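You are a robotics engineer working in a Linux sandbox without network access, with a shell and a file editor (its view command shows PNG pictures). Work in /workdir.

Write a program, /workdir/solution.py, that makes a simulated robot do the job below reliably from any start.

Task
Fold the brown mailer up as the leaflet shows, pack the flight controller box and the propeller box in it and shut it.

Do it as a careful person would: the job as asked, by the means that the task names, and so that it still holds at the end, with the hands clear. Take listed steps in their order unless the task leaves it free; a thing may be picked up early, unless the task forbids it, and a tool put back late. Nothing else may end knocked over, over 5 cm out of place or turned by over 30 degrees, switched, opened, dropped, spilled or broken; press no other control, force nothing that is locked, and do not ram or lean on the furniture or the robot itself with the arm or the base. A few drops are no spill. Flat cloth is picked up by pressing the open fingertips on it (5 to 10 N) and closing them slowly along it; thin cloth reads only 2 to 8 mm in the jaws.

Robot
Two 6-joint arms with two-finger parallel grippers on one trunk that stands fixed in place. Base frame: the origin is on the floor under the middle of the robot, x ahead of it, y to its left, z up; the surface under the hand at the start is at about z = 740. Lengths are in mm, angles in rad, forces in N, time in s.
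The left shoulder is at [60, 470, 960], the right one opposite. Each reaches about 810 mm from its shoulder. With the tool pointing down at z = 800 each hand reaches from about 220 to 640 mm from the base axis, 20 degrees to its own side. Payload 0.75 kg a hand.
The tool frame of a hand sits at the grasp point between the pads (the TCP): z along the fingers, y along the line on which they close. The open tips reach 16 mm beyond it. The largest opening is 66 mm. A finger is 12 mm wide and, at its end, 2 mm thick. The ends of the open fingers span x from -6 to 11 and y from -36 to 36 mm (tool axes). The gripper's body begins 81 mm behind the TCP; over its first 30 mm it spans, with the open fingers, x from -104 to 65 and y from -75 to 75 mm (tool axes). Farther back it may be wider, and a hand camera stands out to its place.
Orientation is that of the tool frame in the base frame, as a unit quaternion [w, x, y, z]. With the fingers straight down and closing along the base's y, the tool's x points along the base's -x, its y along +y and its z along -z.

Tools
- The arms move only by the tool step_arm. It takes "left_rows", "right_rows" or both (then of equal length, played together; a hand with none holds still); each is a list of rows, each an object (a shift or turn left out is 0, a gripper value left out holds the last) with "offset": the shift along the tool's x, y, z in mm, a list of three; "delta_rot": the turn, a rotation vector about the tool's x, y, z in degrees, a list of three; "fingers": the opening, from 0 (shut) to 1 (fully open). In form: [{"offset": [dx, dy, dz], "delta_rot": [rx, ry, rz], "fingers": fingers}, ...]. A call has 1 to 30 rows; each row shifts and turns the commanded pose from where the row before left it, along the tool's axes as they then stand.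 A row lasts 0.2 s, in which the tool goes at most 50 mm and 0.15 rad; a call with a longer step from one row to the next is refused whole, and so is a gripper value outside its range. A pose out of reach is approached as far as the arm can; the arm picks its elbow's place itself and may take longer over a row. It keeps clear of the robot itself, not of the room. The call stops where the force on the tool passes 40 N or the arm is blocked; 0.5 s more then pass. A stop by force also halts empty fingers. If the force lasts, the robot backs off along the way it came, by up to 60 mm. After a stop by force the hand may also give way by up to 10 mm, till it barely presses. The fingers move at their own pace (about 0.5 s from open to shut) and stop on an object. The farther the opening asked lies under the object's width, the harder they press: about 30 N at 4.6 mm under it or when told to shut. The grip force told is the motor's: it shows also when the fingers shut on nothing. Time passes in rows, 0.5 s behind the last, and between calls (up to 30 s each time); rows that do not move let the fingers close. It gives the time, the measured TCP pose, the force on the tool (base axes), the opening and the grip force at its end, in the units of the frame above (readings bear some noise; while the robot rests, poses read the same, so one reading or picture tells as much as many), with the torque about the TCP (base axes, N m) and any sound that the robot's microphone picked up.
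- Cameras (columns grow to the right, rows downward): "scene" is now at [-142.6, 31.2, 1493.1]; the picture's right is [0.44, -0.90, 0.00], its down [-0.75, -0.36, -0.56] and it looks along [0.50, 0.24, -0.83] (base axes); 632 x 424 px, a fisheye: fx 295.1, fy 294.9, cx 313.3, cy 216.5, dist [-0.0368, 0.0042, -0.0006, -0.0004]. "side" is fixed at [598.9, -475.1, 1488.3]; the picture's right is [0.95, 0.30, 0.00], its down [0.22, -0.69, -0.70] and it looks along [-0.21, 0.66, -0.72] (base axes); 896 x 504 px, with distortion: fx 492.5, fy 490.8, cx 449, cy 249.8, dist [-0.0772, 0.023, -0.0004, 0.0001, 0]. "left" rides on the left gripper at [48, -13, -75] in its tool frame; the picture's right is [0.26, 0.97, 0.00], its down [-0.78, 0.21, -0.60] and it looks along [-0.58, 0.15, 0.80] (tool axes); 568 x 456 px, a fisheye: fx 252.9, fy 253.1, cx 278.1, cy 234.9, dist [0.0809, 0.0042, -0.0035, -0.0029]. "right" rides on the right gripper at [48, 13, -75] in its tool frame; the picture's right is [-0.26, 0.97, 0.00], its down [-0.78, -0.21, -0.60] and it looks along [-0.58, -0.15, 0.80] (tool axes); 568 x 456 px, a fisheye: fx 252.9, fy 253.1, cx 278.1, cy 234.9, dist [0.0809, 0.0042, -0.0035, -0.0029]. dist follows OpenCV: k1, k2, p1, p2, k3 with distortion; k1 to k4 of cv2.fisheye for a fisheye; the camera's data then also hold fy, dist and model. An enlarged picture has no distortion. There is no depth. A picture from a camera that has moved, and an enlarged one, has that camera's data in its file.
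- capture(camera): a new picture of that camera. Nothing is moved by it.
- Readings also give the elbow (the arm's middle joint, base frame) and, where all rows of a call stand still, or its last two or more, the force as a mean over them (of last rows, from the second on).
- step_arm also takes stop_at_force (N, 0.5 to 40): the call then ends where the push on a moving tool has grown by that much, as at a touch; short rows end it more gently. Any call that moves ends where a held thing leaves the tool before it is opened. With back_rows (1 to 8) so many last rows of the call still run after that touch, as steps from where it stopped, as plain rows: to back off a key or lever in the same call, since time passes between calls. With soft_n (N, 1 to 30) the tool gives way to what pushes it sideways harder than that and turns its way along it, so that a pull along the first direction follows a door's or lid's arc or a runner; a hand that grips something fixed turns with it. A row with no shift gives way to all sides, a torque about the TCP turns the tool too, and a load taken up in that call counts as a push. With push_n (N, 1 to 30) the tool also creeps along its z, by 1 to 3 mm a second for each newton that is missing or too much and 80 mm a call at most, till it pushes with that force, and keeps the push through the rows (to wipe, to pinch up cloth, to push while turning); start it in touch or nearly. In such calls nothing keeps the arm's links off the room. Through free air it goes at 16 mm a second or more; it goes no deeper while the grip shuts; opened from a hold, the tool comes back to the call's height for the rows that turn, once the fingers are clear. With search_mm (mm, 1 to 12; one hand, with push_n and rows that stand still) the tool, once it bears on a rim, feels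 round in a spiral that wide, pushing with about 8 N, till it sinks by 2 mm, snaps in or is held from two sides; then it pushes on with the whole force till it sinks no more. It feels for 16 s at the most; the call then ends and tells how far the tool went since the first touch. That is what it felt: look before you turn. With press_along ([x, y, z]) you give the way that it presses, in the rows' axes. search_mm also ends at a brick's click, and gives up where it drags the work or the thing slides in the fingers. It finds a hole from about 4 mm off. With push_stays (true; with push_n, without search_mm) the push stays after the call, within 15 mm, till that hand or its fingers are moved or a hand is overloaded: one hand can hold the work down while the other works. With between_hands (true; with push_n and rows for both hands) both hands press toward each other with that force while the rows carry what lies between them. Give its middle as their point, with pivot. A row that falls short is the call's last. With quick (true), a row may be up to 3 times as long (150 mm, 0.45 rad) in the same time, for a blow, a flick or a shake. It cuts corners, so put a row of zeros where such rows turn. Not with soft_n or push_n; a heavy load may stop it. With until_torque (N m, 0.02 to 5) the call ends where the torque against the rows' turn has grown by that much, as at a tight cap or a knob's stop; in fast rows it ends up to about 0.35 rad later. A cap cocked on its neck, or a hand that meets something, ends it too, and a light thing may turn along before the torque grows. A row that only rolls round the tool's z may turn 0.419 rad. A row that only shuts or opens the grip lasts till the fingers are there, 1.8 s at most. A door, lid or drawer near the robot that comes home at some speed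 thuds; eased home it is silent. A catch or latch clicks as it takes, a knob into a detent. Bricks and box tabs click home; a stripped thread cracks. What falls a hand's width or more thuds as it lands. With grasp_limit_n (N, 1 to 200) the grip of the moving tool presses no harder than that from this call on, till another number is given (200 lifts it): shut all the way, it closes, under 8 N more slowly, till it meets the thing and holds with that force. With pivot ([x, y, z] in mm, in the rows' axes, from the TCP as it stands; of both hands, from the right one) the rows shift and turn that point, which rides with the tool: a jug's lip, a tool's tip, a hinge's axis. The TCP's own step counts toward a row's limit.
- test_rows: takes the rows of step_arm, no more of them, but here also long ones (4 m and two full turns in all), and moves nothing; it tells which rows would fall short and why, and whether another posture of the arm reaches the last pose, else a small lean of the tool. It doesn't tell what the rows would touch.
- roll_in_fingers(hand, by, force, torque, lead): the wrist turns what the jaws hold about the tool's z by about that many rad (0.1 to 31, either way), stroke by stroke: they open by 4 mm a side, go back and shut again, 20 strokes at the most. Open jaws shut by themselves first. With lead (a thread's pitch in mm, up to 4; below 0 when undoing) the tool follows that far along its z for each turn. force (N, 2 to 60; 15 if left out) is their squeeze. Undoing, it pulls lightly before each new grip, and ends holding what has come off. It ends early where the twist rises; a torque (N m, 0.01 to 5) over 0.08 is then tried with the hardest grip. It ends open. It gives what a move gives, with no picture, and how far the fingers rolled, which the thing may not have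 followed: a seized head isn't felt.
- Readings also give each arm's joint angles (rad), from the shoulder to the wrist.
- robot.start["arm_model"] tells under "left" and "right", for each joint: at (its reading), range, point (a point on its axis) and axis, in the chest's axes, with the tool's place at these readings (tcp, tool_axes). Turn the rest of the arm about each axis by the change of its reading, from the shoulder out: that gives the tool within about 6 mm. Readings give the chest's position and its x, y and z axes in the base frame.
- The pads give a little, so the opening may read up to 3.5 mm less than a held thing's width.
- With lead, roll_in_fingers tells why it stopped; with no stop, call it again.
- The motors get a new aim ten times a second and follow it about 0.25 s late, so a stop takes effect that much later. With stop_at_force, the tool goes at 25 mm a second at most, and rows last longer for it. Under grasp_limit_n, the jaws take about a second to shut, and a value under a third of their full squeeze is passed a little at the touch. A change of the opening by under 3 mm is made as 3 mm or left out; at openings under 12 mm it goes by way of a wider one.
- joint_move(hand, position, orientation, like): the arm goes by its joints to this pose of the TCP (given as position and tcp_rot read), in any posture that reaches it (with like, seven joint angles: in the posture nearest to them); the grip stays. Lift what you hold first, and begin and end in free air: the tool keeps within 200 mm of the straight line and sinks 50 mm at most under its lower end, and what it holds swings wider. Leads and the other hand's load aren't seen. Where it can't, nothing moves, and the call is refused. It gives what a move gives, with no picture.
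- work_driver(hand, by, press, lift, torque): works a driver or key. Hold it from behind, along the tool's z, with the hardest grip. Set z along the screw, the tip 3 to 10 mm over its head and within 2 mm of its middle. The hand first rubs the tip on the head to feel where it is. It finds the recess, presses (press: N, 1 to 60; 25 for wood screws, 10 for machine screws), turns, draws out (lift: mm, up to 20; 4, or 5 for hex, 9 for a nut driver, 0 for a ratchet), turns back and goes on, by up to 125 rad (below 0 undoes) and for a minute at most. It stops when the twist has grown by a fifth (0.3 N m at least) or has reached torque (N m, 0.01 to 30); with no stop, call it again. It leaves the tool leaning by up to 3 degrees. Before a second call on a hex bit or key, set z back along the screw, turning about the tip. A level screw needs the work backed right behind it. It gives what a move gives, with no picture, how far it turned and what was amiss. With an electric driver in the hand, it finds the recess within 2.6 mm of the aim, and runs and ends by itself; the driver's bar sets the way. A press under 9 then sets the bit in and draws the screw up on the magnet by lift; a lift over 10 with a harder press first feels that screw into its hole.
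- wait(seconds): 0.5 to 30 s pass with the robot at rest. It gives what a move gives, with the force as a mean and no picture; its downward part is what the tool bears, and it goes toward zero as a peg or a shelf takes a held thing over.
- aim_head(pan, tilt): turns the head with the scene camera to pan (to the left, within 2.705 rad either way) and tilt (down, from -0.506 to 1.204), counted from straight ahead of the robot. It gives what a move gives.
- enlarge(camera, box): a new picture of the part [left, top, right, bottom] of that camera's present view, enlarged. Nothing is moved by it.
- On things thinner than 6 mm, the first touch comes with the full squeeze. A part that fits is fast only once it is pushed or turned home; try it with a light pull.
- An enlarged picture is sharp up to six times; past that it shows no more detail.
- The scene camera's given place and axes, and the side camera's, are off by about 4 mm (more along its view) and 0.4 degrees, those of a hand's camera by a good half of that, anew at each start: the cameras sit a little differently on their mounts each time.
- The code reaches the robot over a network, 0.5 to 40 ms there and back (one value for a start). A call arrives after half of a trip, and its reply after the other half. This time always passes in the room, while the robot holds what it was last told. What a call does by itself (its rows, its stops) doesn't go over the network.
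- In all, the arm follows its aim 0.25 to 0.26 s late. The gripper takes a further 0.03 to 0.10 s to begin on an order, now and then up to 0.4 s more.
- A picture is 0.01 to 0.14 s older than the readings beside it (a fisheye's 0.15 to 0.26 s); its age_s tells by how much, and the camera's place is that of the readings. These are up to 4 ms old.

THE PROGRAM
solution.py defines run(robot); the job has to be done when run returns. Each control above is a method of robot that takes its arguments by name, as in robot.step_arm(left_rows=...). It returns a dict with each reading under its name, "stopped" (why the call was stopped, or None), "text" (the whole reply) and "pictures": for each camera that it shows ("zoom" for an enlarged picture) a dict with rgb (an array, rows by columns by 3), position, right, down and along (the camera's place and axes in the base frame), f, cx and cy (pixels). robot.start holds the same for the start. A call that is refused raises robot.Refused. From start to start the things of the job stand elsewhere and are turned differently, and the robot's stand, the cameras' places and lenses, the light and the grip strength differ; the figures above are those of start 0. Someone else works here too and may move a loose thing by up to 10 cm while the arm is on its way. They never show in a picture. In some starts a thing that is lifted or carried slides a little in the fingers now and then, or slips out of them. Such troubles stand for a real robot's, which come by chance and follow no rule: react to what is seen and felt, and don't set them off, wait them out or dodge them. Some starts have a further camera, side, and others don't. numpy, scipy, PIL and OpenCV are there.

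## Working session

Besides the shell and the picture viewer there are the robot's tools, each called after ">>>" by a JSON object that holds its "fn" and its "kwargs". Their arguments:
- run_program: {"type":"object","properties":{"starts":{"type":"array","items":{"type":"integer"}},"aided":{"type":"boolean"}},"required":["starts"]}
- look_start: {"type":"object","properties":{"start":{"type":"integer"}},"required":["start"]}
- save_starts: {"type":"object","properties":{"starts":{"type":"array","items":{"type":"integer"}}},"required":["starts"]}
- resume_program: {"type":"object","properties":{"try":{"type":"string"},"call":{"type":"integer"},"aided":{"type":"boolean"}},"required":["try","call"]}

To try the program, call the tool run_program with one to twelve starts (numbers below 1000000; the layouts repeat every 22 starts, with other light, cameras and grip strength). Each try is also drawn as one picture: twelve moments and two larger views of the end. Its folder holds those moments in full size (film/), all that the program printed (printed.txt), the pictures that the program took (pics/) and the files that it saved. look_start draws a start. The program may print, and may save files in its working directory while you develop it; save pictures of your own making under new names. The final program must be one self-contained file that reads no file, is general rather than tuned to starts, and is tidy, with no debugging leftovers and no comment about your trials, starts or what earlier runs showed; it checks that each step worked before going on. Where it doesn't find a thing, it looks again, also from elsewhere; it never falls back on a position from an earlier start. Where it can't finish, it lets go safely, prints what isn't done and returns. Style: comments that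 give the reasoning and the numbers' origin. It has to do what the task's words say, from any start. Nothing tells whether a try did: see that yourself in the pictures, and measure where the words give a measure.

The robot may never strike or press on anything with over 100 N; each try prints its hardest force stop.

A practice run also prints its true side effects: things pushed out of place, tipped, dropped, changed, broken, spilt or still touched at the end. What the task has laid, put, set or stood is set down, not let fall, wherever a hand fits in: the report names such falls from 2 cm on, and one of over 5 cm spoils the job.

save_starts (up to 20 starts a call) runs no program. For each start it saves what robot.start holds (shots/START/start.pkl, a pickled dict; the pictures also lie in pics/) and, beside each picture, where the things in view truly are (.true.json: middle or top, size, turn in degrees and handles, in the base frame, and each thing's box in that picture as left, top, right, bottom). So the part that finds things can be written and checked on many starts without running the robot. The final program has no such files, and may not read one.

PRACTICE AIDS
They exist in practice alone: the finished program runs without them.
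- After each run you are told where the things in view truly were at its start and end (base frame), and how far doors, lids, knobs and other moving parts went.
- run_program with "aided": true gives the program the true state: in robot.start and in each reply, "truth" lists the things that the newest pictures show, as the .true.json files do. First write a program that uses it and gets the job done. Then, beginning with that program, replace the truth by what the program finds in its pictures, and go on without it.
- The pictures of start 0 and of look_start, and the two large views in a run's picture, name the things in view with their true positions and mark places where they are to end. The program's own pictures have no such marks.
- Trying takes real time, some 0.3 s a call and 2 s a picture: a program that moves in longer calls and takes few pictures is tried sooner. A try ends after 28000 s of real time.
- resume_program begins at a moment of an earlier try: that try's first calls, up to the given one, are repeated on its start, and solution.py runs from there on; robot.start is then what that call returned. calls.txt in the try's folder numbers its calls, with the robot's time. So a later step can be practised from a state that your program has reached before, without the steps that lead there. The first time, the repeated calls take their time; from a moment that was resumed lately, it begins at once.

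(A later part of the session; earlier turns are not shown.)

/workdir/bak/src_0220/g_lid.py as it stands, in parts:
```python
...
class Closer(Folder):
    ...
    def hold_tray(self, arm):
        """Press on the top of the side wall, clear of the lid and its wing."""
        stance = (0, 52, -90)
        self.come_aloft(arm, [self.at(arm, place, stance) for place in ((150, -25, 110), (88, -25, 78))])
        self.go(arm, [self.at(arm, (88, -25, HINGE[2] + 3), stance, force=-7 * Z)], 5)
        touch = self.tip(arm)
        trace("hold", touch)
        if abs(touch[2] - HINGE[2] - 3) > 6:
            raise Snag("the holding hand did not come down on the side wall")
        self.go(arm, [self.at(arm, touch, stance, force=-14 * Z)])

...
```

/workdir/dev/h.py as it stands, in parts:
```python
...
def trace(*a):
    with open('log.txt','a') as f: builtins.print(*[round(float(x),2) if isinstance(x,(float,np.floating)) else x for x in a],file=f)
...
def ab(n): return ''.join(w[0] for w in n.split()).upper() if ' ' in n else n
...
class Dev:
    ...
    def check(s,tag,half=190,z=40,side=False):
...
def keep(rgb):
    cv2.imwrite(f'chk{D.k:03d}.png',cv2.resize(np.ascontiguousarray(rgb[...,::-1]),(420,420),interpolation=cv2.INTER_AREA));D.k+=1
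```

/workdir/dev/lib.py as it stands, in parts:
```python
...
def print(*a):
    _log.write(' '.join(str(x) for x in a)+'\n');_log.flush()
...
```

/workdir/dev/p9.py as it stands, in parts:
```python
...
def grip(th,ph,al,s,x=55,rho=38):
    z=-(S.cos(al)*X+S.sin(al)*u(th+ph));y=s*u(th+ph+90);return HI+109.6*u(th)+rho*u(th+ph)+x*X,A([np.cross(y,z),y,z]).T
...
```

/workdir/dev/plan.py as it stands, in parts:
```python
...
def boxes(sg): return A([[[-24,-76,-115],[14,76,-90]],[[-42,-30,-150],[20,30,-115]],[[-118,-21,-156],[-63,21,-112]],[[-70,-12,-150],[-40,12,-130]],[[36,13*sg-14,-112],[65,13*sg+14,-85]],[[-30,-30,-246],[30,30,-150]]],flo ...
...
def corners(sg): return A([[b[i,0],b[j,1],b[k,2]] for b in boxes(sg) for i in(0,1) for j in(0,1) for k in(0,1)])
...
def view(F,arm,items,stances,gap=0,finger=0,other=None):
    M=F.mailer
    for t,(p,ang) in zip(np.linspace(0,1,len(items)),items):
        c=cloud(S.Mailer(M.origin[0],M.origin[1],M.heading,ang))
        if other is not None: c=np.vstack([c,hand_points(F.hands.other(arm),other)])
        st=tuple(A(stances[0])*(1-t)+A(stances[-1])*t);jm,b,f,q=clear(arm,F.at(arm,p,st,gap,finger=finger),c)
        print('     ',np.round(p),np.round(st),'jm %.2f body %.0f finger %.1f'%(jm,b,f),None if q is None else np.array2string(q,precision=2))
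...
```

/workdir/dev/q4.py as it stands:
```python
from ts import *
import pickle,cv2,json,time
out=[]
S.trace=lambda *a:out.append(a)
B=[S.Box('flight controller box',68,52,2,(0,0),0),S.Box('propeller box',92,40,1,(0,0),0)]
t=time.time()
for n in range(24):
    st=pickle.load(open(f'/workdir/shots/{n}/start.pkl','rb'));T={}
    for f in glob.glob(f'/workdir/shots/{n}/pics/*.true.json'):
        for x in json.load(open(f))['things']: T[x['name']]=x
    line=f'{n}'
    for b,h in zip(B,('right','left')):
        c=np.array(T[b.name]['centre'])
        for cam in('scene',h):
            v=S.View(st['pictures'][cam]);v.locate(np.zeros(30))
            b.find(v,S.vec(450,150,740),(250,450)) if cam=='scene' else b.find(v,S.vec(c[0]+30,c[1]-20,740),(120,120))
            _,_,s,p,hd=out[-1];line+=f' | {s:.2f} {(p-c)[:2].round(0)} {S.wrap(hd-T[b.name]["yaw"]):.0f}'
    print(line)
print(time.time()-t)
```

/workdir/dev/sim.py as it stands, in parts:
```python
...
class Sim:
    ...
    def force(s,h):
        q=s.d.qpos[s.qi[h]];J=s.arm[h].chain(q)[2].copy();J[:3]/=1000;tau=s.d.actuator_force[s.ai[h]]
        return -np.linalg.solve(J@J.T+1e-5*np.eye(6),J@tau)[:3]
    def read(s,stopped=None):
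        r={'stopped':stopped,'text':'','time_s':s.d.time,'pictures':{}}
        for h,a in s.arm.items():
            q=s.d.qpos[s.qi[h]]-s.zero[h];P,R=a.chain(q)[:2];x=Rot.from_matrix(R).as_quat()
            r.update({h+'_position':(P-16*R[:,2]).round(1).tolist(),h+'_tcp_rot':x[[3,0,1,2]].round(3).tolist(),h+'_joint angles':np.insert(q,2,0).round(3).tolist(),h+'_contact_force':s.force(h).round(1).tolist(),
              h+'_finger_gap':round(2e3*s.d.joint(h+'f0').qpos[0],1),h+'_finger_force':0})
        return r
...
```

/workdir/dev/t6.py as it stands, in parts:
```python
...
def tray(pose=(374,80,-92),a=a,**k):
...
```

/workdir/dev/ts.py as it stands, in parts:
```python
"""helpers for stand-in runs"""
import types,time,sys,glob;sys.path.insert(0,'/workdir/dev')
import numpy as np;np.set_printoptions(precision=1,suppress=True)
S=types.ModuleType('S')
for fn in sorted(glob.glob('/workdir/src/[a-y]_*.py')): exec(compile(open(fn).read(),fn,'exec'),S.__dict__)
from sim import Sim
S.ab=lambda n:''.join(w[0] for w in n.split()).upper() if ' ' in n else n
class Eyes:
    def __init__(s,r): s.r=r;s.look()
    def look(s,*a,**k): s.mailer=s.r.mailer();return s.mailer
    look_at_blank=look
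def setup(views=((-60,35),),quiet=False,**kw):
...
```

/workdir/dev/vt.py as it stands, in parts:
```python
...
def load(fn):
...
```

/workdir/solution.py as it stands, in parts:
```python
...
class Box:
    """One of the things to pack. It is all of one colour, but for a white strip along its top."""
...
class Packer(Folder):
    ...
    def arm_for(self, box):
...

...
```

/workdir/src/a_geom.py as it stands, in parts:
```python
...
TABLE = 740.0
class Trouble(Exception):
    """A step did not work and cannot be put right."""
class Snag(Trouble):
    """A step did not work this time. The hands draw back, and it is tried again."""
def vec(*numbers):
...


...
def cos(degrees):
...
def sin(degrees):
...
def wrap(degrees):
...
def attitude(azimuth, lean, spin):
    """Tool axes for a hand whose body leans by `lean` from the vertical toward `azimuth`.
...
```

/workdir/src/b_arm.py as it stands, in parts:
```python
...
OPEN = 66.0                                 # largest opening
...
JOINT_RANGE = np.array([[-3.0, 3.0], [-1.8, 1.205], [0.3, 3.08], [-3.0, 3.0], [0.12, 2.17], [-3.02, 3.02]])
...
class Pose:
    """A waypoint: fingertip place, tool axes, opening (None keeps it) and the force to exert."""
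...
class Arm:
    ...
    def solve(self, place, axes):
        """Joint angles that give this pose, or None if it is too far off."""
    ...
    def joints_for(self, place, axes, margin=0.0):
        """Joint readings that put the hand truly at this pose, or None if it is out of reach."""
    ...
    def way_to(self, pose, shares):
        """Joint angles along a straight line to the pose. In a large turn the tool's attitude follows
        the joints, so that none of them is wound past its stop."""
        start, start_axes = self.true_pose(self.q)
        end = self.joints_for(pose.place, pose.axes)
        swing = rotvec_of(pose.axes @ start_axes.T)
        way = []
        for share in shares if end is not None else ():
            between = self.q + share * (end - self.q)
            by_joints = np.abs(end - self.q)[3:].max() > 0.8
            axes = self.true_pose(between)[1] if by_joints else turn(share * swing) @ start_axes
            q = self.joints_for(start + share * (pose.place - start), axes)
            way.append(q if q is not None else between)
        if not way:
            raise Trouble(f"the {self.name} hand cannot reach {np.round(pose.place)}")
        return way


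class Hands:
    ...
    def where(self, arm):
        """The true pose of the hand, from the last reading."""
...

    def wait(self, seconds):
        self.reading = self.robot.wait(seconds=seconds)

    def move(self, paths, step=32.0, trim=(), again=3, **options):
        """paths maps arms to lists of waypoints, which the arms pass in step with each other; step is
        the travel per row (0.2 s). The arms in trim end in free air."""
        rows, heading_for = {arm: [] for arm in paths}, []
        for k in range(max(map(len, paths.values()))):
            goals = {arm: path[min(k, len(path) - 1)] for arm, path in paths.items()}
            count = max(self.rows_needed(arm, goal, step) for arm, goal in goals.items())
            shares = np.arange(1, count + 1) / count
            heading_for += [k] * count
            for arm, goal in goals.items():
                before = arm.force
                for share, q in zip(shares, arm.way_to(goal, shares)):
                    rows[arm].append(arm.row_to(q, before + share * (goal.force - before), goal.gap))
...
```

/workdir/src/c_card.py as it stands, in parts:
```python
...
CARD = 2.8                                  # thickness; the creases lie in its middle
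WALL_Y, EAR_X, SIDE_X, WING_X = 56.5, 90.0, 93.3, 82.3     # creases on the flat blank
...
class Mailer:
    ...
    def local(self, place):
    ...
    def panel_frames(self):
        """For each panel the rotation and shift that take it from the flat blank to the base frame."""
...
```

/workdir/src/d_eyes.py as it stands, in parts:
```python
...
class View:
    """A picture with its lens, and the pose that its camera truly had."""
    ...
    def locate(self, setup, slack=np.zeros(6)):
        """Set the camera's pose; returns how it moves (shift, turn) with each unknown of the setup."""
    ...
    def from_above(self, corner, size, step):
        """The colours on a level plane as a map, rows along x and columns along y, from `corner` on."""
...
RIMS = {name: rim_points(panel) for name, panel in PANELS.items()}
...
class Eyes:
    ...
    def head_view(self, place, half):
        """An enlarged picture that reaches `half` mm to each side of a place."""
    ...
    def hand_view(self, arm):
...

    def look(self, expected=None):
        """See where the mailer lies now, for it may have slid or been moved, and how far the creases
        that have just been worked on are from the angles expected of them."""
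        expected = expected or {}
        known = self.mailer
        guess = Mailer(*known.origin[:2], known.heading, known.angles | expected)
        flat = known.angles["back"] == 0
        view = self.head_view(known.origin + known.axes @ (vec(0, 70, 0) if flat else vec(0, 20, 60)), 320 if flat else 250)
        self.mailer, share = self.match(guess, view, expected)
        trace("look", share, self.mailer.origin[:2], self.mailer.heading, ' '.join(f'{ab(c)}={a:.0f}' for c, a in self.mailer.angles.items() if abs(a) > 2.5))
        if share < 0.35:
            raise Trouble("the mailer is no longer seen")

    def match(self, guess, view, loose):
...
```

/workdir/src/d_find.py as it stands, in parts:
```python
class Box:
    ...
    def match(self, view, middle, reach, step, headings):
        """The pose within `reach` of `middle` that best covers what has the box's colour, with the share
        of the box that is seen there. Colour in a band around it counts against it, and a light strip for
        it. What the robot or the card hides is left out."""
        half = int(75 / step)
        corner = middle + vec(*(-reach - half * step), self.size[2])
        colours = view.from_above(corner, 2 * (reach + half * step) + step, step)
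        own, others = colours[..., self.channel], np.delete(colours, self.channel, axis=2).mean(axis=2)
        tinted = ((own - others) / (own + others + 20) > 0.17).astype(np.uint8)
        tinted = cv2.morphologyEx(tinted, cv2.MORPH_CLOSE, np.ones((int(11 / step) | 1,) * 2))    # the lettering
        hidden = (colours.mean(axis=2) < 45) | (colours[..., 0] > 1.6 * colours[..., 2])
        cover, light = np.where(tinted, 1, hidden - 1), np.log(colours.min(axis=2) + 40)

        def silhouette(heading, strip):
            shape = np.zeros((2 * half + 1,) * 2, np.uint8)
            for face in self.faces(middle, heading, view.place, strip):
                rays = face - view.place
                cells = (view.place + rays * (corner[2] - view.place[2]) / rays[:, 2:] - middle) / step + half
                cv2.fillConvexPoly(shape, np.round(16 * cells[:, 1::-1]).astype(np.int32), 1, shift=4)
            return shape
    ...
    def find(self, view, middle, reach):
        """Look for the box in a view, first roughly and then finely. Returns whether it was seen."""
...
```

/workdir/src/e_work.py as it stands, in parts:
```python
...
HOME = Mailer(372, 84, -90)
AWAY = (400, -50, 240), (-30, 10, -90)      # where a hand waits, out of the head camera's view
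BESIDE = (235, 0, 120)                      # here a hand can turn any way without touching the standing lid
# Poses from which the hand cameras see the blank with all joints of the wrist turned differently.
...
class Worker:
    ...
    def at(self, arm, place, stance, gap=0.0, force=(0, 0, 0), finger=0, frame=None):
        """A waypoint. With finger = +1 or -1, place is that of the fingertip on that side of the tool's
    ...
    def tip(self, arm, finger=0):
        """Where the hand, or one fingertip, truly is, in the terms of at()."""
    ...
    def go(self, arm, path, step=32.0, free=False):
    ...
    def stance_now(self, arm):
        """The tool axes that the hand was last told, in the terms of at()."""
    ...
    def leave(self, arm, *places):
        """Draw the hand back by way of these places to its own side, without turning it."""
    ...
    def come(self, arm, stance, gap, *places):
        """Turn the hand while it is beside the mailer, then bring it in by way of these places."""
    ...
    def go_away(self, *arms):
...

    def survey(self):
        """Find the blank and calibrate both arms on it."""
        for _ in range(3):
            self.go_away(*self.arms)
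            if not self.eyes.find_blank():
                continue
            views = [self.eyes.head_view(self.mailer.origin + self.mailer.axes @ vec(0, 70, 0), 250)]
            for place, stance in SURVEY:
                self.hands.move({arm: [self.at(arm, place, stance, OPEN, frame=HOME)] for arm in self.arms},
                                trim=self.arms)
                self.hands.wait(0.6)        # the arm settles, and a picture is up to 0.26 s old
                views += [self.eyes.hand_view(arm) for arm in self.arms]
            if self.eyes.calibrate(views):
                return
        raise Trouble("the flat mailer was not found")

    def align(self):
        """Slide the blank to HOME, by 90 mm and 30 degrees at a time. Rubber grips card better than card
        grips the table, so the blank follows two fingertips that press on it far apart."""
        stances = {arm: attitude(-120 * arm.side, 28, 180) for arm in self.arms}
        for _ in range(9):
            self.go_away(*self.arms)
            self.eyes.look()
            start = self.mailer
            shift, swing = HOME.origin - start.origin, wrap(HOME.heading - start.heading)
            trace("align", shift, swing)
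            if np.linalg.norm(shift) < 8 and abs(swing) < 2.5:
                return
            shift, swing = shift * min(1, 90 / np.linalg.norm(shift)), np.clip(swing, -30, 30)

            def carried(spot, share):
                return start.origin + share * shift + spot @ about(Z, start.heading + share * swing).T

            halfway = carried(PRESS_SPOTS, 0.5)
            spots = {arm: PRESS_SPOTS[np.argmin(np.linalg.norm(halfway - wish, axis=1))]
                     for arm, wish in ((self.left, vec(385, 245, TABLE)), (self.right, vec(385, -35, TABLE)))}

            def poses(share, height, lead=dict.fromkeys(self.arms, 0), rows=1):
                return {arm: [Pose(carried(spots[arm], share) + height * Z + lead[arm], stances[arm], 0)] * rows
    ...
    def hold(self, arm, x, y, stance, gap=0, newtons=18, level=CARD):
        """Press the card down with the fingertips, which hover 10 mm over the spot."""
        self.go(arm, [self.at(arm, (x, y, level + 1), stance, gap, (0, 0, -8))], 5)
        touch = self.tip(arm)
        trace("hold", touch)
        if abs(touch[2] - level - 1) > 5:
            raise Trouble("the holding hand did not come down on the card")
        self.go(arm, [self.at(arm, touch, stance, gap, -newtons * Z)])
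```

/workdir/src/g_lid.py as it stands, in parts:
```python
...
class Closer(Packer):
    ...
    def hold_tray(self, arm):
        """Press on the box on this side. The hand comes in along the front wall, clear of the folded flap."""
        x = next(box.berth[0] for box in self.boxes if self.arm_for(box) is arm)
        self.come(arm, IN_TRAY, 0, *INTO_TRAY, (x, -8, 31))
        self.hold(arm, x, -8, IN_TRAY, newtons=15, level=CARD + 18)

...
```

```bash
cd /workdir/dev; python3 q4.py; cat > q6.py <<'E'
from ts import *
import json,cv2
S.trace=print
B=[S.Box('flight controller box',68,52,2,(0,0),0),S.Box('propeller box',92,40,1,(0,0),0)]
fs=sorted(f for f in glob.glob('/workdir/runs/047_start7/pics/*.json') if f.endswith(('left.json','right.json')))[-6:]
for f,b,p in zip(fs,[B[0]]*3+[B[1]]*3,[(507,-133,740),(367,54,819),(366,50,743),(360,479,740),(371,113,819),(370,113,743)]):
    P=json.load(open(f));P['rgb']=cv2.imread(f[:-4]+'png')[...,::-1];v=S.View(P);v.locate(np.zeros(30));print(f[-14:],p);b.find(v,S.vec(*p),(30,30))
E
python3 q6.py
```

```text
0 | 0.56 [ 8. -6.] 4 | 0.86 [  8. -25.] -3 | 0.86 [11.  0.] 0 | 0.88 [-14.  -5.] 4
1 | 0.73 [6. 5.] 0 | 0.82 [ 5. -4.] 0 | 0.86 [4. 8.] -1 | 0.74 [ 2. 15.] -4
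2 | 0.53 [-6.  4.] -4 | 0.67 [-8.  6.] -2 | 0.56 [-7.  5.] 1 | 0.69 [ 8. -1.] 2
3 | 0.44 [-9. -1.] -4 | -0.01 [  97. -142.] -73 | 0.30 [-6.  1.] 0 | 0.59 [-13.   1.] 0
4 | 0.77 [ 6. 13.] 2 | 0.81 [-13.   4.] 1 | 0.29 [ 3. 16.] 1 | 0.70 [ 2. 10.] -4
5 | 0.69 [7. 0.] -1 | 0.80 [-4. -2.] -3 | 0.47 [ 9. 10.] -1 | 0.94 [0. 7.] -1
6 | 0.65 [-1.  1.] -5 | 0.84 [30. -2.] 2 | 0.27 [4. 4.] -4 | 0.82 [ -6. -13.] 3
7 | 0.78 [-1.  0.] -1 | 0.76 [ 13. -35.] -6 | 0.35 [ 1. -1.] 2 | 0.70 [-2. -3.] 1
8 | 0.77 [2. 6.] -3 | 0.81 [-4. -5.] 2 | 0.59 [-1.  6.] 0 | 0.69 [-19.  -6.] 1
9 | 0.57 [-1.  2.] 0 | 0.73 [13.  1.] 0 | 0.62 [-2.  5.] 0 | 0.70 [-15. -14.] 0
10 | 0.80 [ 4. -1.] 1 | 0.02 [ 20. -16.] 34 | 0.32 [ 3. -3.] 0 | 0.81 [-6.  4.] 1
11 | 0.64 [6. 4.] 2 | 0.45 [19.  6.] 0 | 0.78 [ 7. 10.] -1 | 0.90 [10.  2.] -1
12 | 0.66 [12.  1.] 1 | 0.77 [-8.  6.] -5 | 0.83 [12.  6.] 0 | 0.91 [-6. 24.] 0
13 | 0.85 [-6.  1.] 0 | 0.81 [11. -7.] 3 | 0.74 [-4. -3.] 1 | 0.95 [-12. -22.] 0
14 | 0.69 [9. 1.] -3 | 0.89 [-3.  3.] -2 | 0.50 [11.  3.] 0 | 0.71 [-2.  3.] 0
15 | 0.61 [ 2. -4.] -3 | 0.88 [-19.  -7.] -3 | 0.36 [ 2. -1.] 0 | 0.72 [ 9. 13.] -8
16 | 0.60 [-11.  -2.] -1 | 0.69 [-12.  16.] -1 | 0.52 [-5. -3.] 2 | 0.75 [-11. -13.] 3
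17 | 0.81 [-8. -6.] 2 | 0.64 [31. -5.] 3 | 0.33 [-6. -7.] -2 | 0.39 [-4.  8.] 0
18 | 0.53 [ 8. 15.] 0 | 0.74 [13.  2.] -1 | 0.61 [ 8. 20.] -1 | 0.88 [-6.  4.] -1
19 | 0.63 [2. 9.] 1 | 0.76 [-24. -25.] 0 | 0.32 [ 4. 15.] 0 | 0.66 [ 1. 16.] 0
20 | 0.47 [12.  4.] 0 | 0.19 [12. -9.] 1 | 0.63 [10.  0.] -1 | 0.81 [4. 3.] -3
21 | 0.56 [-4.  5.] 4 | 0.73 [  6. -20.] 1 | 0.67 [-2.  2.] -3 | 0.90 [16. 17.] -4
22 | 0.73 [-4.  6.] 3 | 0.84 [  6. -19.] -3 | 0.84 [-5.  9.] 0 | 0.84 [-14.  -5.] 4
23 | 0.70 [ 0. -8.] 0 | 0.81 [ 6. -4.] -1 | 0.87 [5. 0.] -1 | 0.76 [-3.  5.] -4
31.973044872283936
268_right.json (507, -133, 740)
box flig 0.9452755905511812 [ 514. -131.  740.] -3
276_right.json (367, 54, 819)
box flig 0.9306426332288401 [372.  52. 819.] 351
284_right.json (366, 50, 743)
box flig 0.9316306483300589 [377.  46. 743.] 352
/291_left.json (360, 479, 740)
box prop 0.9363465160075329 [359. 479. 740.] 2
/301_left.json (371, 113, 819)
box prop 0.5060373216245884 [399.  94. 819.] 356
/308_left.json (370, 113, 743)
box prop 0.6891891891891891 [370. 109. 743.] 176
```

```bash
cd /workdir; python3 - <<'E'
p='src/d_find.py';s=open(p).read()
s=s.replace("hidden = (colours.mean(axis=2) < 45) | (colours[..., 0] > 1.6 * colours[..., 2])","hidden = (colours.max(axis=2) < 50) | (view.arm is None) & (colours[..., 0] > 1.6 * colours[..., 2])")
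s=s.replace("What the robot or the card hides is left out.","What the robot hides, or the card from the head camera, is left out.")
open(p,'w').write(s)
E
cd dev; python3 q6.py; cat > p15.py <<'E'
from plan import *
r,H,F=setup(pose=(372,84,-90))
for arm,P,hd in((H.right,(572,-122),0),(H.right,(565,-125),0),(H.right,(565,-140),0),(H.right,(560,-122),0),(H.left,(400,505),56),(H.left,(400,505),236)):
  for lean in(14,18,25,0,-14):
    ax=S.attitude(hd+180,lean,hd);out=''
    for h in(6,40,75,90,110,130):
        q=arm.solve(S.vec(*P,740+h),ax);out+=' --' if q is None else ' %.2f'%min((q-S.JOINT_RANGE[:,0]).min(),(S.JOINT_RANGE[:,1]-q).min())
    print(arm.name,P,hd,lean,out)
E
python3 p15.py
```

```text
268_right.json (507, -133, 740)
box flig 0.9452755905511812 [ 514. -131.  740.] -3
276_right.json (367, 54, 819)
box flig 0.9306426332288401 [372.  52. 819.] 351
284_right.json (366, 50, 743)
box flig 0.9308447937131631 [377.  46. 743.] 352
/291_left.json (360, 479, 740)
box prop 0.9363465160075329 [359. 479. 740.] 2
/301_left.json (371, 113, 819)
box prop 0.5053055250640321 [399.  94. 819.] 356
/308_left.json (370, 113, 743)
box prop 0.6876876876876877 [370. 109. 743.] 176
right (572, -122) 0 14  0.13 0.19 0.23 0.25 0.26 0.27
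right (572, -122) 0 18  0.18 0.24 0.29 0.31 0.33 0.34
right (572, -122) 0 25  0.24 0.30 0.36 0.38 0.41 0.43
right (572, -122) 0 0  -- -- -- -- -- --
right (572, -122) 0 -14  -- -- -- -- -- --
right (565, -125) 0 14  0.17 0.23 0.27 0.29 0.31 0.32
right (565, -125) 0 18  0.21 0.27 0.32 0.34 0.36 0.38
right (565, -125) 0 25  0.27 0.33 0.39 0.41 0.44 0.46
right (565, -125) 0 0  -- -- -- -- -- --
right (565, -125) 0 -14  -- -- -- -- -- --
right (565, -140) 0 14  0.21 0.27 0.32 0.33 0.35 0.37
right (565, -140) 0 18  0.25 0.31 0.36 0.38 0.40 0.42
right (565, -140) 0 25  0.30 0.36 0.42 0.44 0.47 0.50
right (565, -140) 0 0  -0.07 -0.04 -- -- -- --
right (565, -140) 0 -14  -- -- -- -- -- --
right (560, -122) 0 14  0.18 0.24 0.28 0.30 0.32 0.33
right (560, -122) 0 18  0.22 0.28 0.33 0.35 0.37 0.39
right (560, -122) 0 25  0.27 0.34 0.39 0.42 0.44 0.47
right (560, -122) 0 0  -- -- -- -- -- --
right (560, -122) 0 -14  -- -- -- -- -- --
left (400, 505) 56 14  0.31 0.41 0.52 0.57 0.63 0.70
left (400, 505) 56 18  0.29 0.38 0.49 0.54 0.60 0.67
left (400, 505) 56 25  0.33 0.39 0.48 0.52 0.58 0.64
left (400, 505) 56 0  0.47 0.57 0.68 0.73 0.75 0.75
left (400, 505) 56 -14  0.48 0.50 0.53 0.54 0.55 0.56
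left (400, 505) 236 14  0.71 0.79 0.88 0.91 0.95 0.98
left (400, 505) 236 18  0.67 0.76 0.84 0.87 0.91 0.92
left (400, 505) 236 25  0.61 0.69 0.77 0.81 0.84 0.81
left (400, 505) 236 0  0.47 0.57 0.68 0.73 0.80 0.87
left (400, 505) 236 -14  0.31 0.41 0.52 0.57 0.63 0.70
```

```bash
cd /workdir/dev; cat > q7.py <<'E'
from ts import *
import json,cv2
f='/workdir/runs/047_start7/pics/301_left.json'
P=json.load(open(f));P['rgb']=cv2.imread(f[:-4]+'png')[...,::-1];v=S.View(P);v.locate(np.zeros(30))
c=v.from_above(S.vec(371-100,113-100,837),(200,200),1)
own,others=c[...,1],np.delete(c,1,axis=2).mean(2);t=((own-others)/(own+others+20)>0.17)
im=np.hstack([c[...,::-1],np.dstack([t*255.]*3)]);cv2.imwrite('/workdir/view/a.png',cv2.resize(im,None,fx=3,fy=3))
print(c[60:150:10,100].round(),c[60:150:10,120].round(),c[100,40:160:10].round())
E
python3 q7.py
```

```text
[[ 15.  67.  25.]
 [122. 144. 122.]
 [ 67.  99.  69.]
 [ 10.  45.  21.]
 [ 10.  42.  18.]
 [  8.  41.  17.]
 [ 20.  50.  23.]
 [ 34.  57.  29.]
 [100. 101.  75.]] [[114. 115. 108.]
 [ 31.  25.  16.]
 [ 36.  35.  30.]
 [  6.   6.   4.]
 [ 32.  33.  29.]
 [ 99.  73.  45.]
 [ 96.  70.  45.]
 [ 57.  46.  31.]
 [ 22.  17.  11.]] [[22. 15.  7.]
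 [55. 45. 32.]
 [35. 31. 26.]
 [14. 15. 12.]
 [ 8. 38. 16.]
 [36. 51. 30.]
 [10. 42. 18.]
 [67. 61. 49.]
 [32. 33. 29.]
 [28. 26. 21.]
 [29. 25. 20.]
 [71. 70. 64.]][ WARN:0@0.542] global loadsave.cpp:1063 imwrite_ Unsupported depth image for selected encoder is fallbacked to CV_8U.
```

View /workdir/view/a.png

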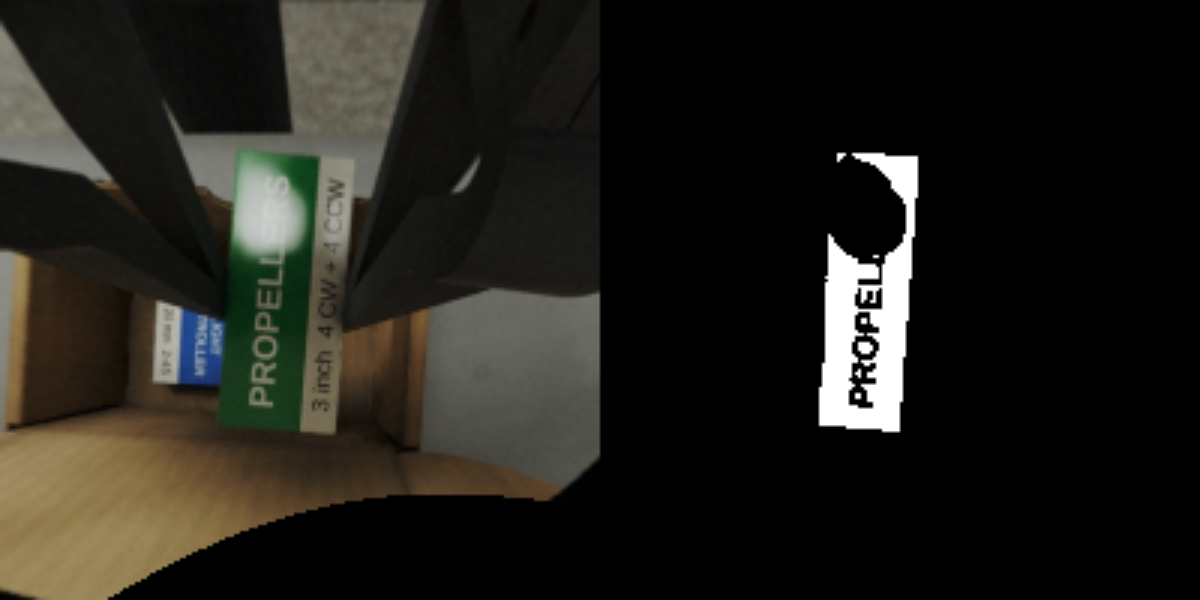

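```bash
cd /workdir; python3 - <<'E'
p='src/d_find.py';s=open(p).read()
s=s.replace("""        cover, light = np.where""","""        hidden = hidden.astype(np.uint8)
        for patch in cv2.findContours(tinted, cv2.RETR_EXTERNAL, cv2.CHAIN_APPROX_SIMPLE)[0]:
            cv2.fillConvexPoly(hidden, cv2.convexHull(patch), 1)        # glare bites pieces out of a patch
        cover, light = np.where""").replace("np.where(tinted, 1, hidden - 1)","np.where(tinted, 1, hidden - 1.0)")
open(p,'w').write(s)
E
cd dev; python3 q6.py; python3 q4.py | cut -c1-110 | head -22
```

```text
268_right.json (507, -133, 740)
box flig 0.9460629921259842 [ 514. -132.  740.] -3
276_right.json (367, 54, 819)
box flig 0.9427899686520376 [372.  52. 819.] 351
284_right.json (366, 50, 743)
box flig 0.9453831041257368 [377.  46. 743.] 352
/291_left.json (360, 479, 740)
box prop 0.9529190207156308 [359. 479. 740.] 2
/301_left.json (371, 113, 819)
box prop 0.6936936936936937 [368. 108. 819.] 176
/308_left.json (370, 113, 743)
box prop 0.8258258258258259 [370. 109. 743.] 176
0 | 0.60 [ 7. -5.] 6 | 0.87 [  7. -25.] -3 | 0.88 [11.  0.] 0 | 0.90 [-14.  -5.] 4
1 | 0.76 [6. 5.] 0 | 0.82 [ 5. -4.] 0 | 0.87 [4. 8.] -1 | 0.79 [ 2. 15.] -4
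2 | 0.67 [-6.  5.] -4 | 0.71 [-8.  6.] -2 | 0.60 [-7.  5.] 1 | 0.71 [7. 0.] 2
3 | 0.48 [-8.  0.] -4 | -0.01 [  97. -141.] -72 | 0.32 [-6.  1.] 1 | 0.62 [-13.   1.] 0
4 | 0.79 [ 6. 13.] 2 | 0.83 [-13.   4.] 1 | 0.30 [ 3. 16.] 1 | 0.73 [ 2. 10.] -4
5 | 0.71 [7. 0.] -1 | 0.82 [-4. -2.] -3 | 0.65 [ 9. 10.] -1 | 0.95 [0. 7.] -1
6 | 0.66 [-1.  1.] -5 | 0.85 [30. -2.] 2 | 0.31 [4. 4.] -4 | 0.83 [ -6. -13.] 3
7 | 0.82 [-1.  0.] -1 | 0.82 [ 13. -35.] -6 | 0.42 [ 1. -1.] 1 | 0.73 [-2. -3.] 1
8 | 0.79 [2. 6.] -3 | 0.84 [-4. -5.] 2 | 0.73 [-1.  6.] 0 | 0.70 [-19.  -6.] 1
9 | 0.60 [-2.  2.] 0 | 0.77 [13.  1.] 0 | 0.66 [-2.  5.] 0 | 0.72 [-15. -14.] 0
10 | 0.82 [ 4. -2.] 1 | 0.03 [ 20. -16.] 34 | 0.39 [ 3. -3.] 0 | 0.82 [-6.  4.] 1
11 | 0.66 [6. 5.] 2 | 0.47 [19.  6.] 0 | 0.80 [ 7. 10.] -1 | 0.90 [10.  2.] -1
12 | 0.67 [10.  2.] 1 | 0.78 [-7.  5.] -5 | 0.86 [12.  6.] 0 | 0.93 [-6. 24.] 0
13 | 0.87 [-6.  1.] 0 | 0.82 [11. -7.] 3 | 0.77 [-4. -3.] 1 | 0.97 [-12. -22.] 0
14 | 0.74 [10.  1.] 1 | 0.89 [-3.  2.] -2 | 0.56 [11.  3.] 0 | 0.71 [-2.  3.] 0
15 | 0.62 [ 2. -5.] 2 | 0.89 [-19.  -8.] 1 | 0.41 [ 2. -1.] 0 | 0.72 [ 9. 13.] -8
16 | 0.64 [-11.  -2.] -1 | 0.71 [-12.  16.] -1 | 0.66 [-9. 10.] -177 | 0.79 [-11. -13.] 3
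17 | 0.83 [-8. -6.] 2 | 0.68 [32. -5.] 4 | 0.36 [-6. -7.] -2 | 0.44 [-4.  8.] 0
18 | 0.55 [ 8. 15.] 0 | 0.74 [13.  2.] 0 | 0.64 [ 8. 20.] -1 | 0.89 [-6.  4.] -1
19 | 0.66 [1. 9.] 1 | 0.78 [-24. -26.] 0 | 0.34 [ 4. 15.] 0 | 0.70 [ 1. 16.] 0
20 | 0.51 [11.  4.] 0 | 0.22 [12. -9.] 1 | 0.66 [10.  0.] 0 | 0.82 [4. 3.] -3
21 | 0.59 [-4.  5.] 0 | 0.76 [  6. -20.] 1 | 0.69 [-2.  2.] 0 | 0.92 [16. 17.] -4
```

```bash
cd /workdir; python3 - <<'E'
def sub(p,*pairs):
    s=open(p).read()
    for a,b in pairs:
        assert s.count(a)==1,(p,a,s.count(a));s=s.replace(a,b)
    open(p,'w').write(s)
sub('src/b_arm.py',
('raise Trouble(f"the {self.name} hand cannot reach','raise Snag(f"the {self.name} hand cannot reach'),
('''        rows, heading_for = {arm: [] for arm in paths}, []
''','''        for arm, path in paths.items():     # nothing is to move unless all of it can be done
            for pose in path:
                arm.way_to(pose, [1])
        rows, heading_for = {arm: [] for arm in paths}, []
'''))
sub('src/d_eyes.py',
('''    def look(self, expected=None):''','''    def look(self, expected=None, view=None):'''),
('''        flat = known.angles["back"] == 0
        view = self.head_view(known.origin + known.axes @ (vec(0, 70, 0) if flat else vec(0, 20, 60)), 320 if flat else 250)
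        self.mailer, share = self.match(guess, view, expected)
        trace("look", share, self.mailer.origin[:2], self.mailer.heading, ' '.join(f'{ab(c)}={a:.0f}' for c, a in self.mailer.angles.items() if abs(a) > 2.5))
        if share < 0.35:
            raise Trouble("the mailer is no longer seen")
''','''        middle, half = (vec(0, 70, 0), 320) if guess.angles["back"] < 20 else (vec(0, 20, 60), 250)
        mailer, share = self.match(guess, view or self.head_view(known.origin + known.axes @ middle, half), expected)
        trace("look", share, mailer.origin[:2], mailer.heading, ' '.join(f'{ab(c)}={a:.0f}' for c, a in mailer.angles.items() if abs(a) > 2.5), D.told())
        if share < 0.35:
            raise Snag("the mailer is not seen")
        self.mailer = mailer
'''))
sub('src/e_work.py',
('raise Trouble("the holding hand','raise Snag("the holding hand'),
('''    def survey(self):''','''    def draw_back(self):
        """After a snag the hands let go of the card, back out along their fingers and go aside."""
        for arm in sorted(self.arms, key=lambda arm: -arm.force[2]):    # a holding hand is the last to go
            (place, axes), gap = self.hands.where(arm), min(OPEN, self.hands.gap(arm) + 8)
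            if self.tip(arm)[0] > 300:
                continue
            way = [Pose(place - back * axes[:, 2] + 0.2 * back * Z, axes, gap) for back in (0, 10, 40, 70, 95)]
            for _ in range(3):
                try:
                    self.go(arm, [pose for pose in way if arm.joints_for(pose.place, axes) is not None] or way, 10)
                    self.go(arm, [Pose(*self.hands.where(arm))], free=True)
                    self.go(arm, [self.at(arm, (*BESIDE[:2], max(BESIDE[2], self.tip(arm)[2])), AWAY[1], gap)], 20, free=True)
                    break
                except Snag:
                    way = way[2:] or way
        self.go_away(*self.arms)

    def look(self, expected=None):
        """Look at the mailer with the head camera, and if need be again with the hands away or from a hand."""
        for elsewhere in (None, None, self.right, self.left):
            try:
                if elsewhere:
                    self.go(elsewhere, [self.at(elsewhere, *LOOKOUT, OPEN, frame=HOME)], free=True)
                    self.hands.wait(0.6)
                self.eyes.look(expected, elsewhere and self.eyes.hand_view(elsewhere))
                return
            except Snag:
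                self.go_away(*self.arms)
        raise Trouble("the mailer is no longer seen")

    def persist(self, what, step, expected, done, tries=3):
        """Take a step, look at the creases that it works on, and take it again until it is seen to be done."""
        for attempt in range(tries):
            if done(self.mailer.angles):
                return
            trace("--", what, attempt)
            try:
                step(attempt)
            except Snag as snag:
                print(f"{what}: {snag}")
                trace("SNAG", snag)
                check("snag")
                self.draw_back()
            self.look(expected)
        if not done(self.mailer.angles):
            raise Trouble(f"{what} did not work in {tries} tries")

    def survey(self):'''),
('''BESIDE = (235, 0, 120) ''','''LOOKOUT = (200, -20, 200), (0, 25, -90)      # from here a hand's camera sees all of the mailer
BESIDE = (235, 0, 120) '''),
('''        for _ in range(9):
            self.go_away(*self.arms)
            self.eyes.look()
            start = self.mailer
            shift, swing = HOME.origin - start.origin, wrap(HOME.heading - start.heading)
            trace("align", shift, swing)
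            if np.linalg.norm(shift) < 8 and abs(swing) < 2.5:
                return
''','''        goal, wanted = HOME.origin, None
        for _ in range(10):
            self.go_away(*self.arms)
            self.look()
            start = self.mailer
            if wanted is not None and 8 < (wanted - start.origin)[0] < 30 and goal[0] - start.origin[0] < 30:
                goal = vec(start.origin[0] - 2, *goal[1:])      # the flap has come up against the leaflet's stand
            shift, swing = goal - start.origin, wrap(HOME.heading - start.heading)
            trace("align", shift, swing)
            if np.linalg.norm(shift) < 8 and abs(swing) < 2.5:
                return
'''),
('''np.clip(swing, -30, 30)
''','''np.clip(swing, -30, 30)
            wanted = start.origin + shift if np.linalg.norm(shift) < 35 else None
'''))
E
cat > src/f_pack.py <<'E'


GRIP_HEIGHT = 6.0                           # fingertips above a box's underside
LOW, HIGH = 38, 88                          # fingertips while a box passes over the table, and over the tray's wall
PACKING_LEAN = 14                           # toward the front, which keeps the hand's camera off the lid
# The hand as blocks (corner, opposite corner) in tool axes from the fingertips: rail, motor and two cameras.
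BULK = np.array([[(-24, -76, -115), (14, 76, -90)], [(-42, -30, -230), (30, 30, -115)],
                 [(-118, -21, -156), (-40, 21, -112)], [(36, -27, -112), (65, 27, -85)]], float)
TRUNK_X = 200                               # the robot keeps a low hand at least this far ahead of its middle


class Packer(Folder):
    """Moves the two boxes: out of the blank's way at first, and into the tray later."""

    def __init__(self, hands, eyes):
        super().__init__(hands, eyes)
        # Parked (x, y, heading), a box is clear of the blank at HOME and of the hands that fold it. The
        # berths in the tray leave room for a finger between the boxes and for the wings beside them.
        self.boxes = {self.right: Box("flight controller box", 68, 52, 2, (567, -125, 0), (28, 2)),
                      self.left: Box("propeller box", 92, 40, 1, (400, 505, 56), (33, 3))}

    def in_tray(self, place):
        return self.mailer.angles["left outer"] > 45 and np.all(np.abs(self.mailer.local(place)[:2]) < (SIDE_X, WALL_Y))

    def holds(self, arm):
        """The pads give, so the opening reads a little less than the box's width."""
        return abs(self.hands.gap(arm) - self.boxes[arm].size[1] + 1) < 3.5 and self.hands.grip(arm) > 4

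    def glance(self, arm, place, reach):
        """Look for this hand's box near a place with the hand's own camera."""
        self.hands.wait(0.6)
        view = self.eyes.hand_view(arm)
        keep(view.picture["rgb"])
        return self.boxes[arm].find(view, place, (reach, reach))

    def seek(self, arm):
        """Find this hand's box: with the head camera on its half of the table, else with the hand's."""
        box, middle = self.boxes[arm], HOME.origin + vec(70, -220 * arm.side, 0)
        self.go_away(*self.arms)
        if box.find(self.eyes.head_view(middle, 340), middle, (220, 310)):
            return
        for place, below in (((170, -40, 190), (20, 0, 0)), ((250, 100, 150), (250, 130, 0)), ((380, 0, 150), (380, 20, 0))):
            self.go(arm, [self.at(arm, place, (-60, PACKING_LEAN, 120), OPEN, frame=HOME)], free=True)
            if self.glance(arm, self.at(arm, below, (0, 0, 0), frame=HOME).place, 170):
                return self.go_away(arm)
        raise Trouble(f"the {box.name} is not seen")

    def room_for(self, arm, place, axes, gap):
        """Whether the hand can come straight down on this place without touching the card or the robot."""
        card = np.vstack([RIMS[name][0] @ rotation.T + shift for name, (rotation, shift) in self.mailer.panel_frames().items()])
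        card = card[card[:, 2] > TABLE + 8]
        fingers = [[(-7 - d / 2.7, -gap / 2 - 3 - d / 2.4, -d), (6 + d / 3.7, gap / 2 + 3 + d / 2.4, 10 - d)] for d in range(10, 70, 10)]
        blocks = np.vstack([BULK + np.array([[-4], [4]]), fingers])
        for height in range(0, 120, 10):
            seen = ((card - place - height * Z) @ axes)[:, None]
            if arm.joints_for(place + height * Z, axes, 0.05) is None or np.any(np.all((seen > blocks[:, 0]) & (seen < blocks[:, 1]), axis=2)):
                return False
        return place[0] + np.minimum(BULK[:, 0] * axes[0], BULK[:, 1] * axes[0]).sum(axis=1).min() > TRUNK_X - 15

    def pick(self, arm, leans):
        """Take the box by its long sides. The hand leans along it, so that the pads lie flat. Returns the lean."""
        box = self.boxes[arm]
        inside = self.in_tray(box.place)
        gap = box.size[1] + 12 if inside else OPEN

        def pose(height, gap=gap):
            return Pose(vec(*box.place[:2], TABLE + CARD * inside + height), attitude(end + 180, lean, end), gap)

        for _ in range(4):                  # until the box lies still under the hand
            ways = [(lean, end) for lean in leans for end in box.heading + vec(0, 180)
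                    if self.room_for(arm, box.place + GRIP_HEIGHT * Z, attitude(end + 180, lean, end), gap)]
            if not ways:
                raise Snag(f"there is no room to grasp the {box.name}")
            lean, end = max(ways, key=lambda way: (way[0] == ways[0][0], cos(way[1] - box.parking[2])))
            place = box.place
            if inside:
                self.come(arm, (-90, PACKING_LEAN, 90), gap, (170, -15, 115))
            self.go(arm, [pose(115), pose(80)], free=True)
            if not self.glance(arm, place, 40):
                self.draw_back()
                self.seek(arm)
            elif np.linalg.norm(box.place - place) < 12 and abs(sin(box.heading - end)) < 0.2:
                end += wrap(2 * (box.heading - end)) / 2
                break
        else:
            raise Snag(f"the {box.name} is not where it was seen")
        self.go(arm, [pose(80), pose(28)], 16, free=True)
        self.hands.move({arm: [pose(GRIP_HEIGHT)]}, 7)
        trace("pick", self.hands.where(arm)[0] - box.place, lean, end)
        if self.hands.where(arm)[0][2] > pose(GRIP_HEIGHT + 7).place[2]:
            raise Snag(f"a finger has come down on top of the {box.name}")
        self.hands.move({arm: [pose(GRIP_HEIGHT, 0)] * 6}, grasp_limit_n=20)
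        self.carry(arm, [pose(HIGH if inside else LOW, 0)], 10)
        return lean

    def carry(self, arm, path, step):
        if self.holds(arm):
            self.hands.move({arm: path}, step, trim=[arm], again=0)
        trace("carry", self.hands.gap(arm), self.hands.grip(arm))
        if not self.holds(arm):
            raise Snag(f"the {self.boxes[arm].name} is not in the fingers")

    def set_down(self, arm, place, axes):
        """Lower the box until it bears on this place, let go of it and lift the hand."""
        gap = self.boxes[arm].size[1] + 8
        self.carry(arm, [Pose(place + (GRIP_HEIGHT + 18) * Z, axes, 0)], 10)
        self.go(arm, [Pose(place + GRIP_HEIGHT * Z, axes, 0, -2 * Z)], 4)
        trace("down", self.hands.where(arm)[0] - place, self.hands.gap(arm))
        if self.hands.where(arm)[0][2] > place[2] + GRIP_HEIGHT + 12:
            raise Snag(f"the {self.boxes[arm].name} does not go down")
        self.hands.move({arm: [Pose(place + GRIP_HEIGHT * Z, axes, gap)] * 4}, grasp_limit_n=200)
        self.go(arm, [Pose(place + height * Z, axes, gap) for height in (30, 85)], 10, free=True)

    def take_to_parking(self, arm, lean):
        x, y, heading = self.boxes[arm].parking
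        card = np.vstack(list(self.mailer.corners().values()))
        spots = [vec(x, y - arm.side * out, TABLE) for out in range(0, 30, 5)]
        place = next((spot for spot in spots if np.linalg.norm(card - spot, axis=1).min() > 50), spots[-1])
        axes = attitude(heading + 180, abs(lean), heading + 180 * (lean < 0))
        if self.tip(arm)[2] > LOW + 20:
            self.carry(arm, [self.at(arm, spot, self.stance_now(arm)) for spot in ((170, -10, HIGH), (235, 0, LOW))], 16)
        if self.mailer.angles["back"] > 20 and self.tip(arm)[0] < 230:      # round the standing lid's wing
            self.carry(arm, [self.at(arm, (240, self.tip(arm)[1], LOW), self.stance_now(arm))], 16)
        self.carry(arm, [Pose(place + LOW * Z, axes, 0)], 20)
        self.set_down(arm, place, axes)

    def parked(self, arm):
        box = self.boxes[arm]
        return np.linalg.norm(box.place[:2] - box.parking[:2]) < 30 and abs(sin(box.heading - box.parking[2])) < 0.3

    def stowed(self, arm):
        """Whether the box lies in the tray where it is clear of the wing and the flap."""
        box, turned = self.boxes[arm], self.boxes[arm].heading - self.mailer.heading - 90
        x, y, _ = self.mailer.local(box.place) * vec(arm.side, 1, 1)
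        return abs(x - box.berth[0]) < 12 and abs(sin(turned)) < 0.22 and -52 < y - box.size[0] / 2 < 59 - box.size[0]

    def take_to_tray(self, arm):
        box, stance = self.boxes[arm], (-90, PACKING_LEAN, 90)
        x, y = box.berth
        if self.tip(arm)[2] < LOW + 20:
            self.carry(arm, [self.at(arm, place, stance) for place in (
                (240, max(40, self.tip(arm)[1] - 80), LOW), (235, 30, LOW), (170, -10, LOW + 10), (155, -10, HIGH))], 20)
        self.carry(arm, [self.at(arm, place, stance) for place in ((x, -8, HIGH), (x, y, HIGH))], 20)
        # The box may have slid along between the fingers, and the long one has only 7 mm to spare at each end.
        self.hands.wait(0.6)
        middle = self.hands.where(arm)[0] - GRIP_HEIGHT * Z
        share, place, _ = box.match(self.eyes.hand_view(arm), middle, vec(16, 16), 1, self.mailer.heading + vec(-90, 90))
        trace("in hand", share, self.mailer.axes.T @ (place - middle))
        y -= (place - middle) @ self.mailer.axes[:, 1] * (share > 0.5)
        berth = self.at(arm, (x, y, CARD), stance)
        self.carry(arm, [self.at(arm, (x, y, HIGH), stance)], 10)
        self.set_down(arm, berth.place, berth.axes)
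        seen = self.glance(arm, berth.place, 30)
        trace("in tray", self.mailer.local(box.place), box.heading - self.mailer.heading)
        self.leave(arm, (x, -10, 95), (170, -15, 100))
        return seen and self.stowed(arm)

    def move_box(self, arm, into_tray=False):
        """Bring this hand's box to its parking place, or by way of that into the tray."""
        box, lean = self.boxes[arm], PACKING_LEAN
        for attempt in range(7):
            trace("--", box.name, into_tray, attempt)
            self.seek(arm)
            if self.parked(arm) and not into_tray:
                return
            try:
                self.look()
                straight = into_tray and (self.parked(arm) or self.in_tray(box.place) and attempt % 2)
                lean = self.pick(arm, (PACKING_LEAN,) if straight else (PACKING_LEAN, -14, 25, -25, 35))
                if not straight:
                    self.take_to_parking(arm, lean)
                elif self.take_to_tray(arm):
                    return
            except Snag as snag:
                print(f"moving the {box.name}: {snag}")
                trace("SNAG", snag)
                check("snag")
                if self.holds(arm):
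                    here, axes = self.hands.where(arm)
                    self.carry(arm, [Pose(vec(*here[:2], TABLE + (HIGH if self.tip(arm)[0] < 150 else LOW)), axes, 0)], 10)
                    self.take_to_parking(arm, lean)
                self.draw_back()
        raise Trouble(f"the {box.name} could not be moved")

    def make_room(self):
        """The flight controller box lies where the blank has to go, the other where the left hand has to."""
        self.move_box(self.right)
        self.align()
        for arm in self.arms:
            self.move_box(arm)

    def pack_both(self):
        for arm in self.boxes:
            self.move_box(arm, into_tray=True)
E
python3 - <<'E'
def sub(p,*pairs):
    s=open(p).read()
    for a,b in pairs:
        assert s.count(a)==1,(p,a,s.count(a));s=s.replace(a,b)
    open(p,'w').write(s)
sub('/workdir/src/b_arm.py',('''    def wait(self, seconds):''','''    def grip(self, arm):
        return self.reading[arm.name + "_finger_force"]

    def wait(self, seconds):'''))
sub('/workdir/src/g_lid.py',("x = next(box.berth[0] for box in self.boxes if self.arm_for(box) is arm)","x = self.boxes[arm].berth[0]"))
E
grep -n "finger_force\|grip" runs/047*/printed.txt | head -3; python3 - <<'E'
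import pickle,glob
for f in sorted(glob.glob('/workdir/runs/047*/obs*.pkl'))[:5]:
    o=pickle.load(open(f,'rb'));print(o['tag'],{k:v for k,v in o['reading'].items() if 'finger' in k})
E
```

```text
above {'left_finger_gap': 0.0, 'left_finger_force': 25.8, 'right_finger_gap': 50.8, 'right_finger_force': 15.2}
packed {'left_finger_gap': 0.0, 'left_finger_force': 25.4, 'right_finger_gap': 60.7, 'right_finger_force': 0.1}
above {'left_finger_gap': 38.8, 'left_finger_force': 14.0, 'right_finger_gap': 60.7, 'right_finger_force': 0.2}
packed {'left_finger_gap': 47.8, 'left_finger_force': 0.0, 'right_finger_gap': 60.7, 'right_finger_force': 0.1}
pinched {'left_finger_gap': 0.0, 'left_finger_force': 24.6, 'right_finger_gap': 1.8, 'right_finger_force': 33.6}
```

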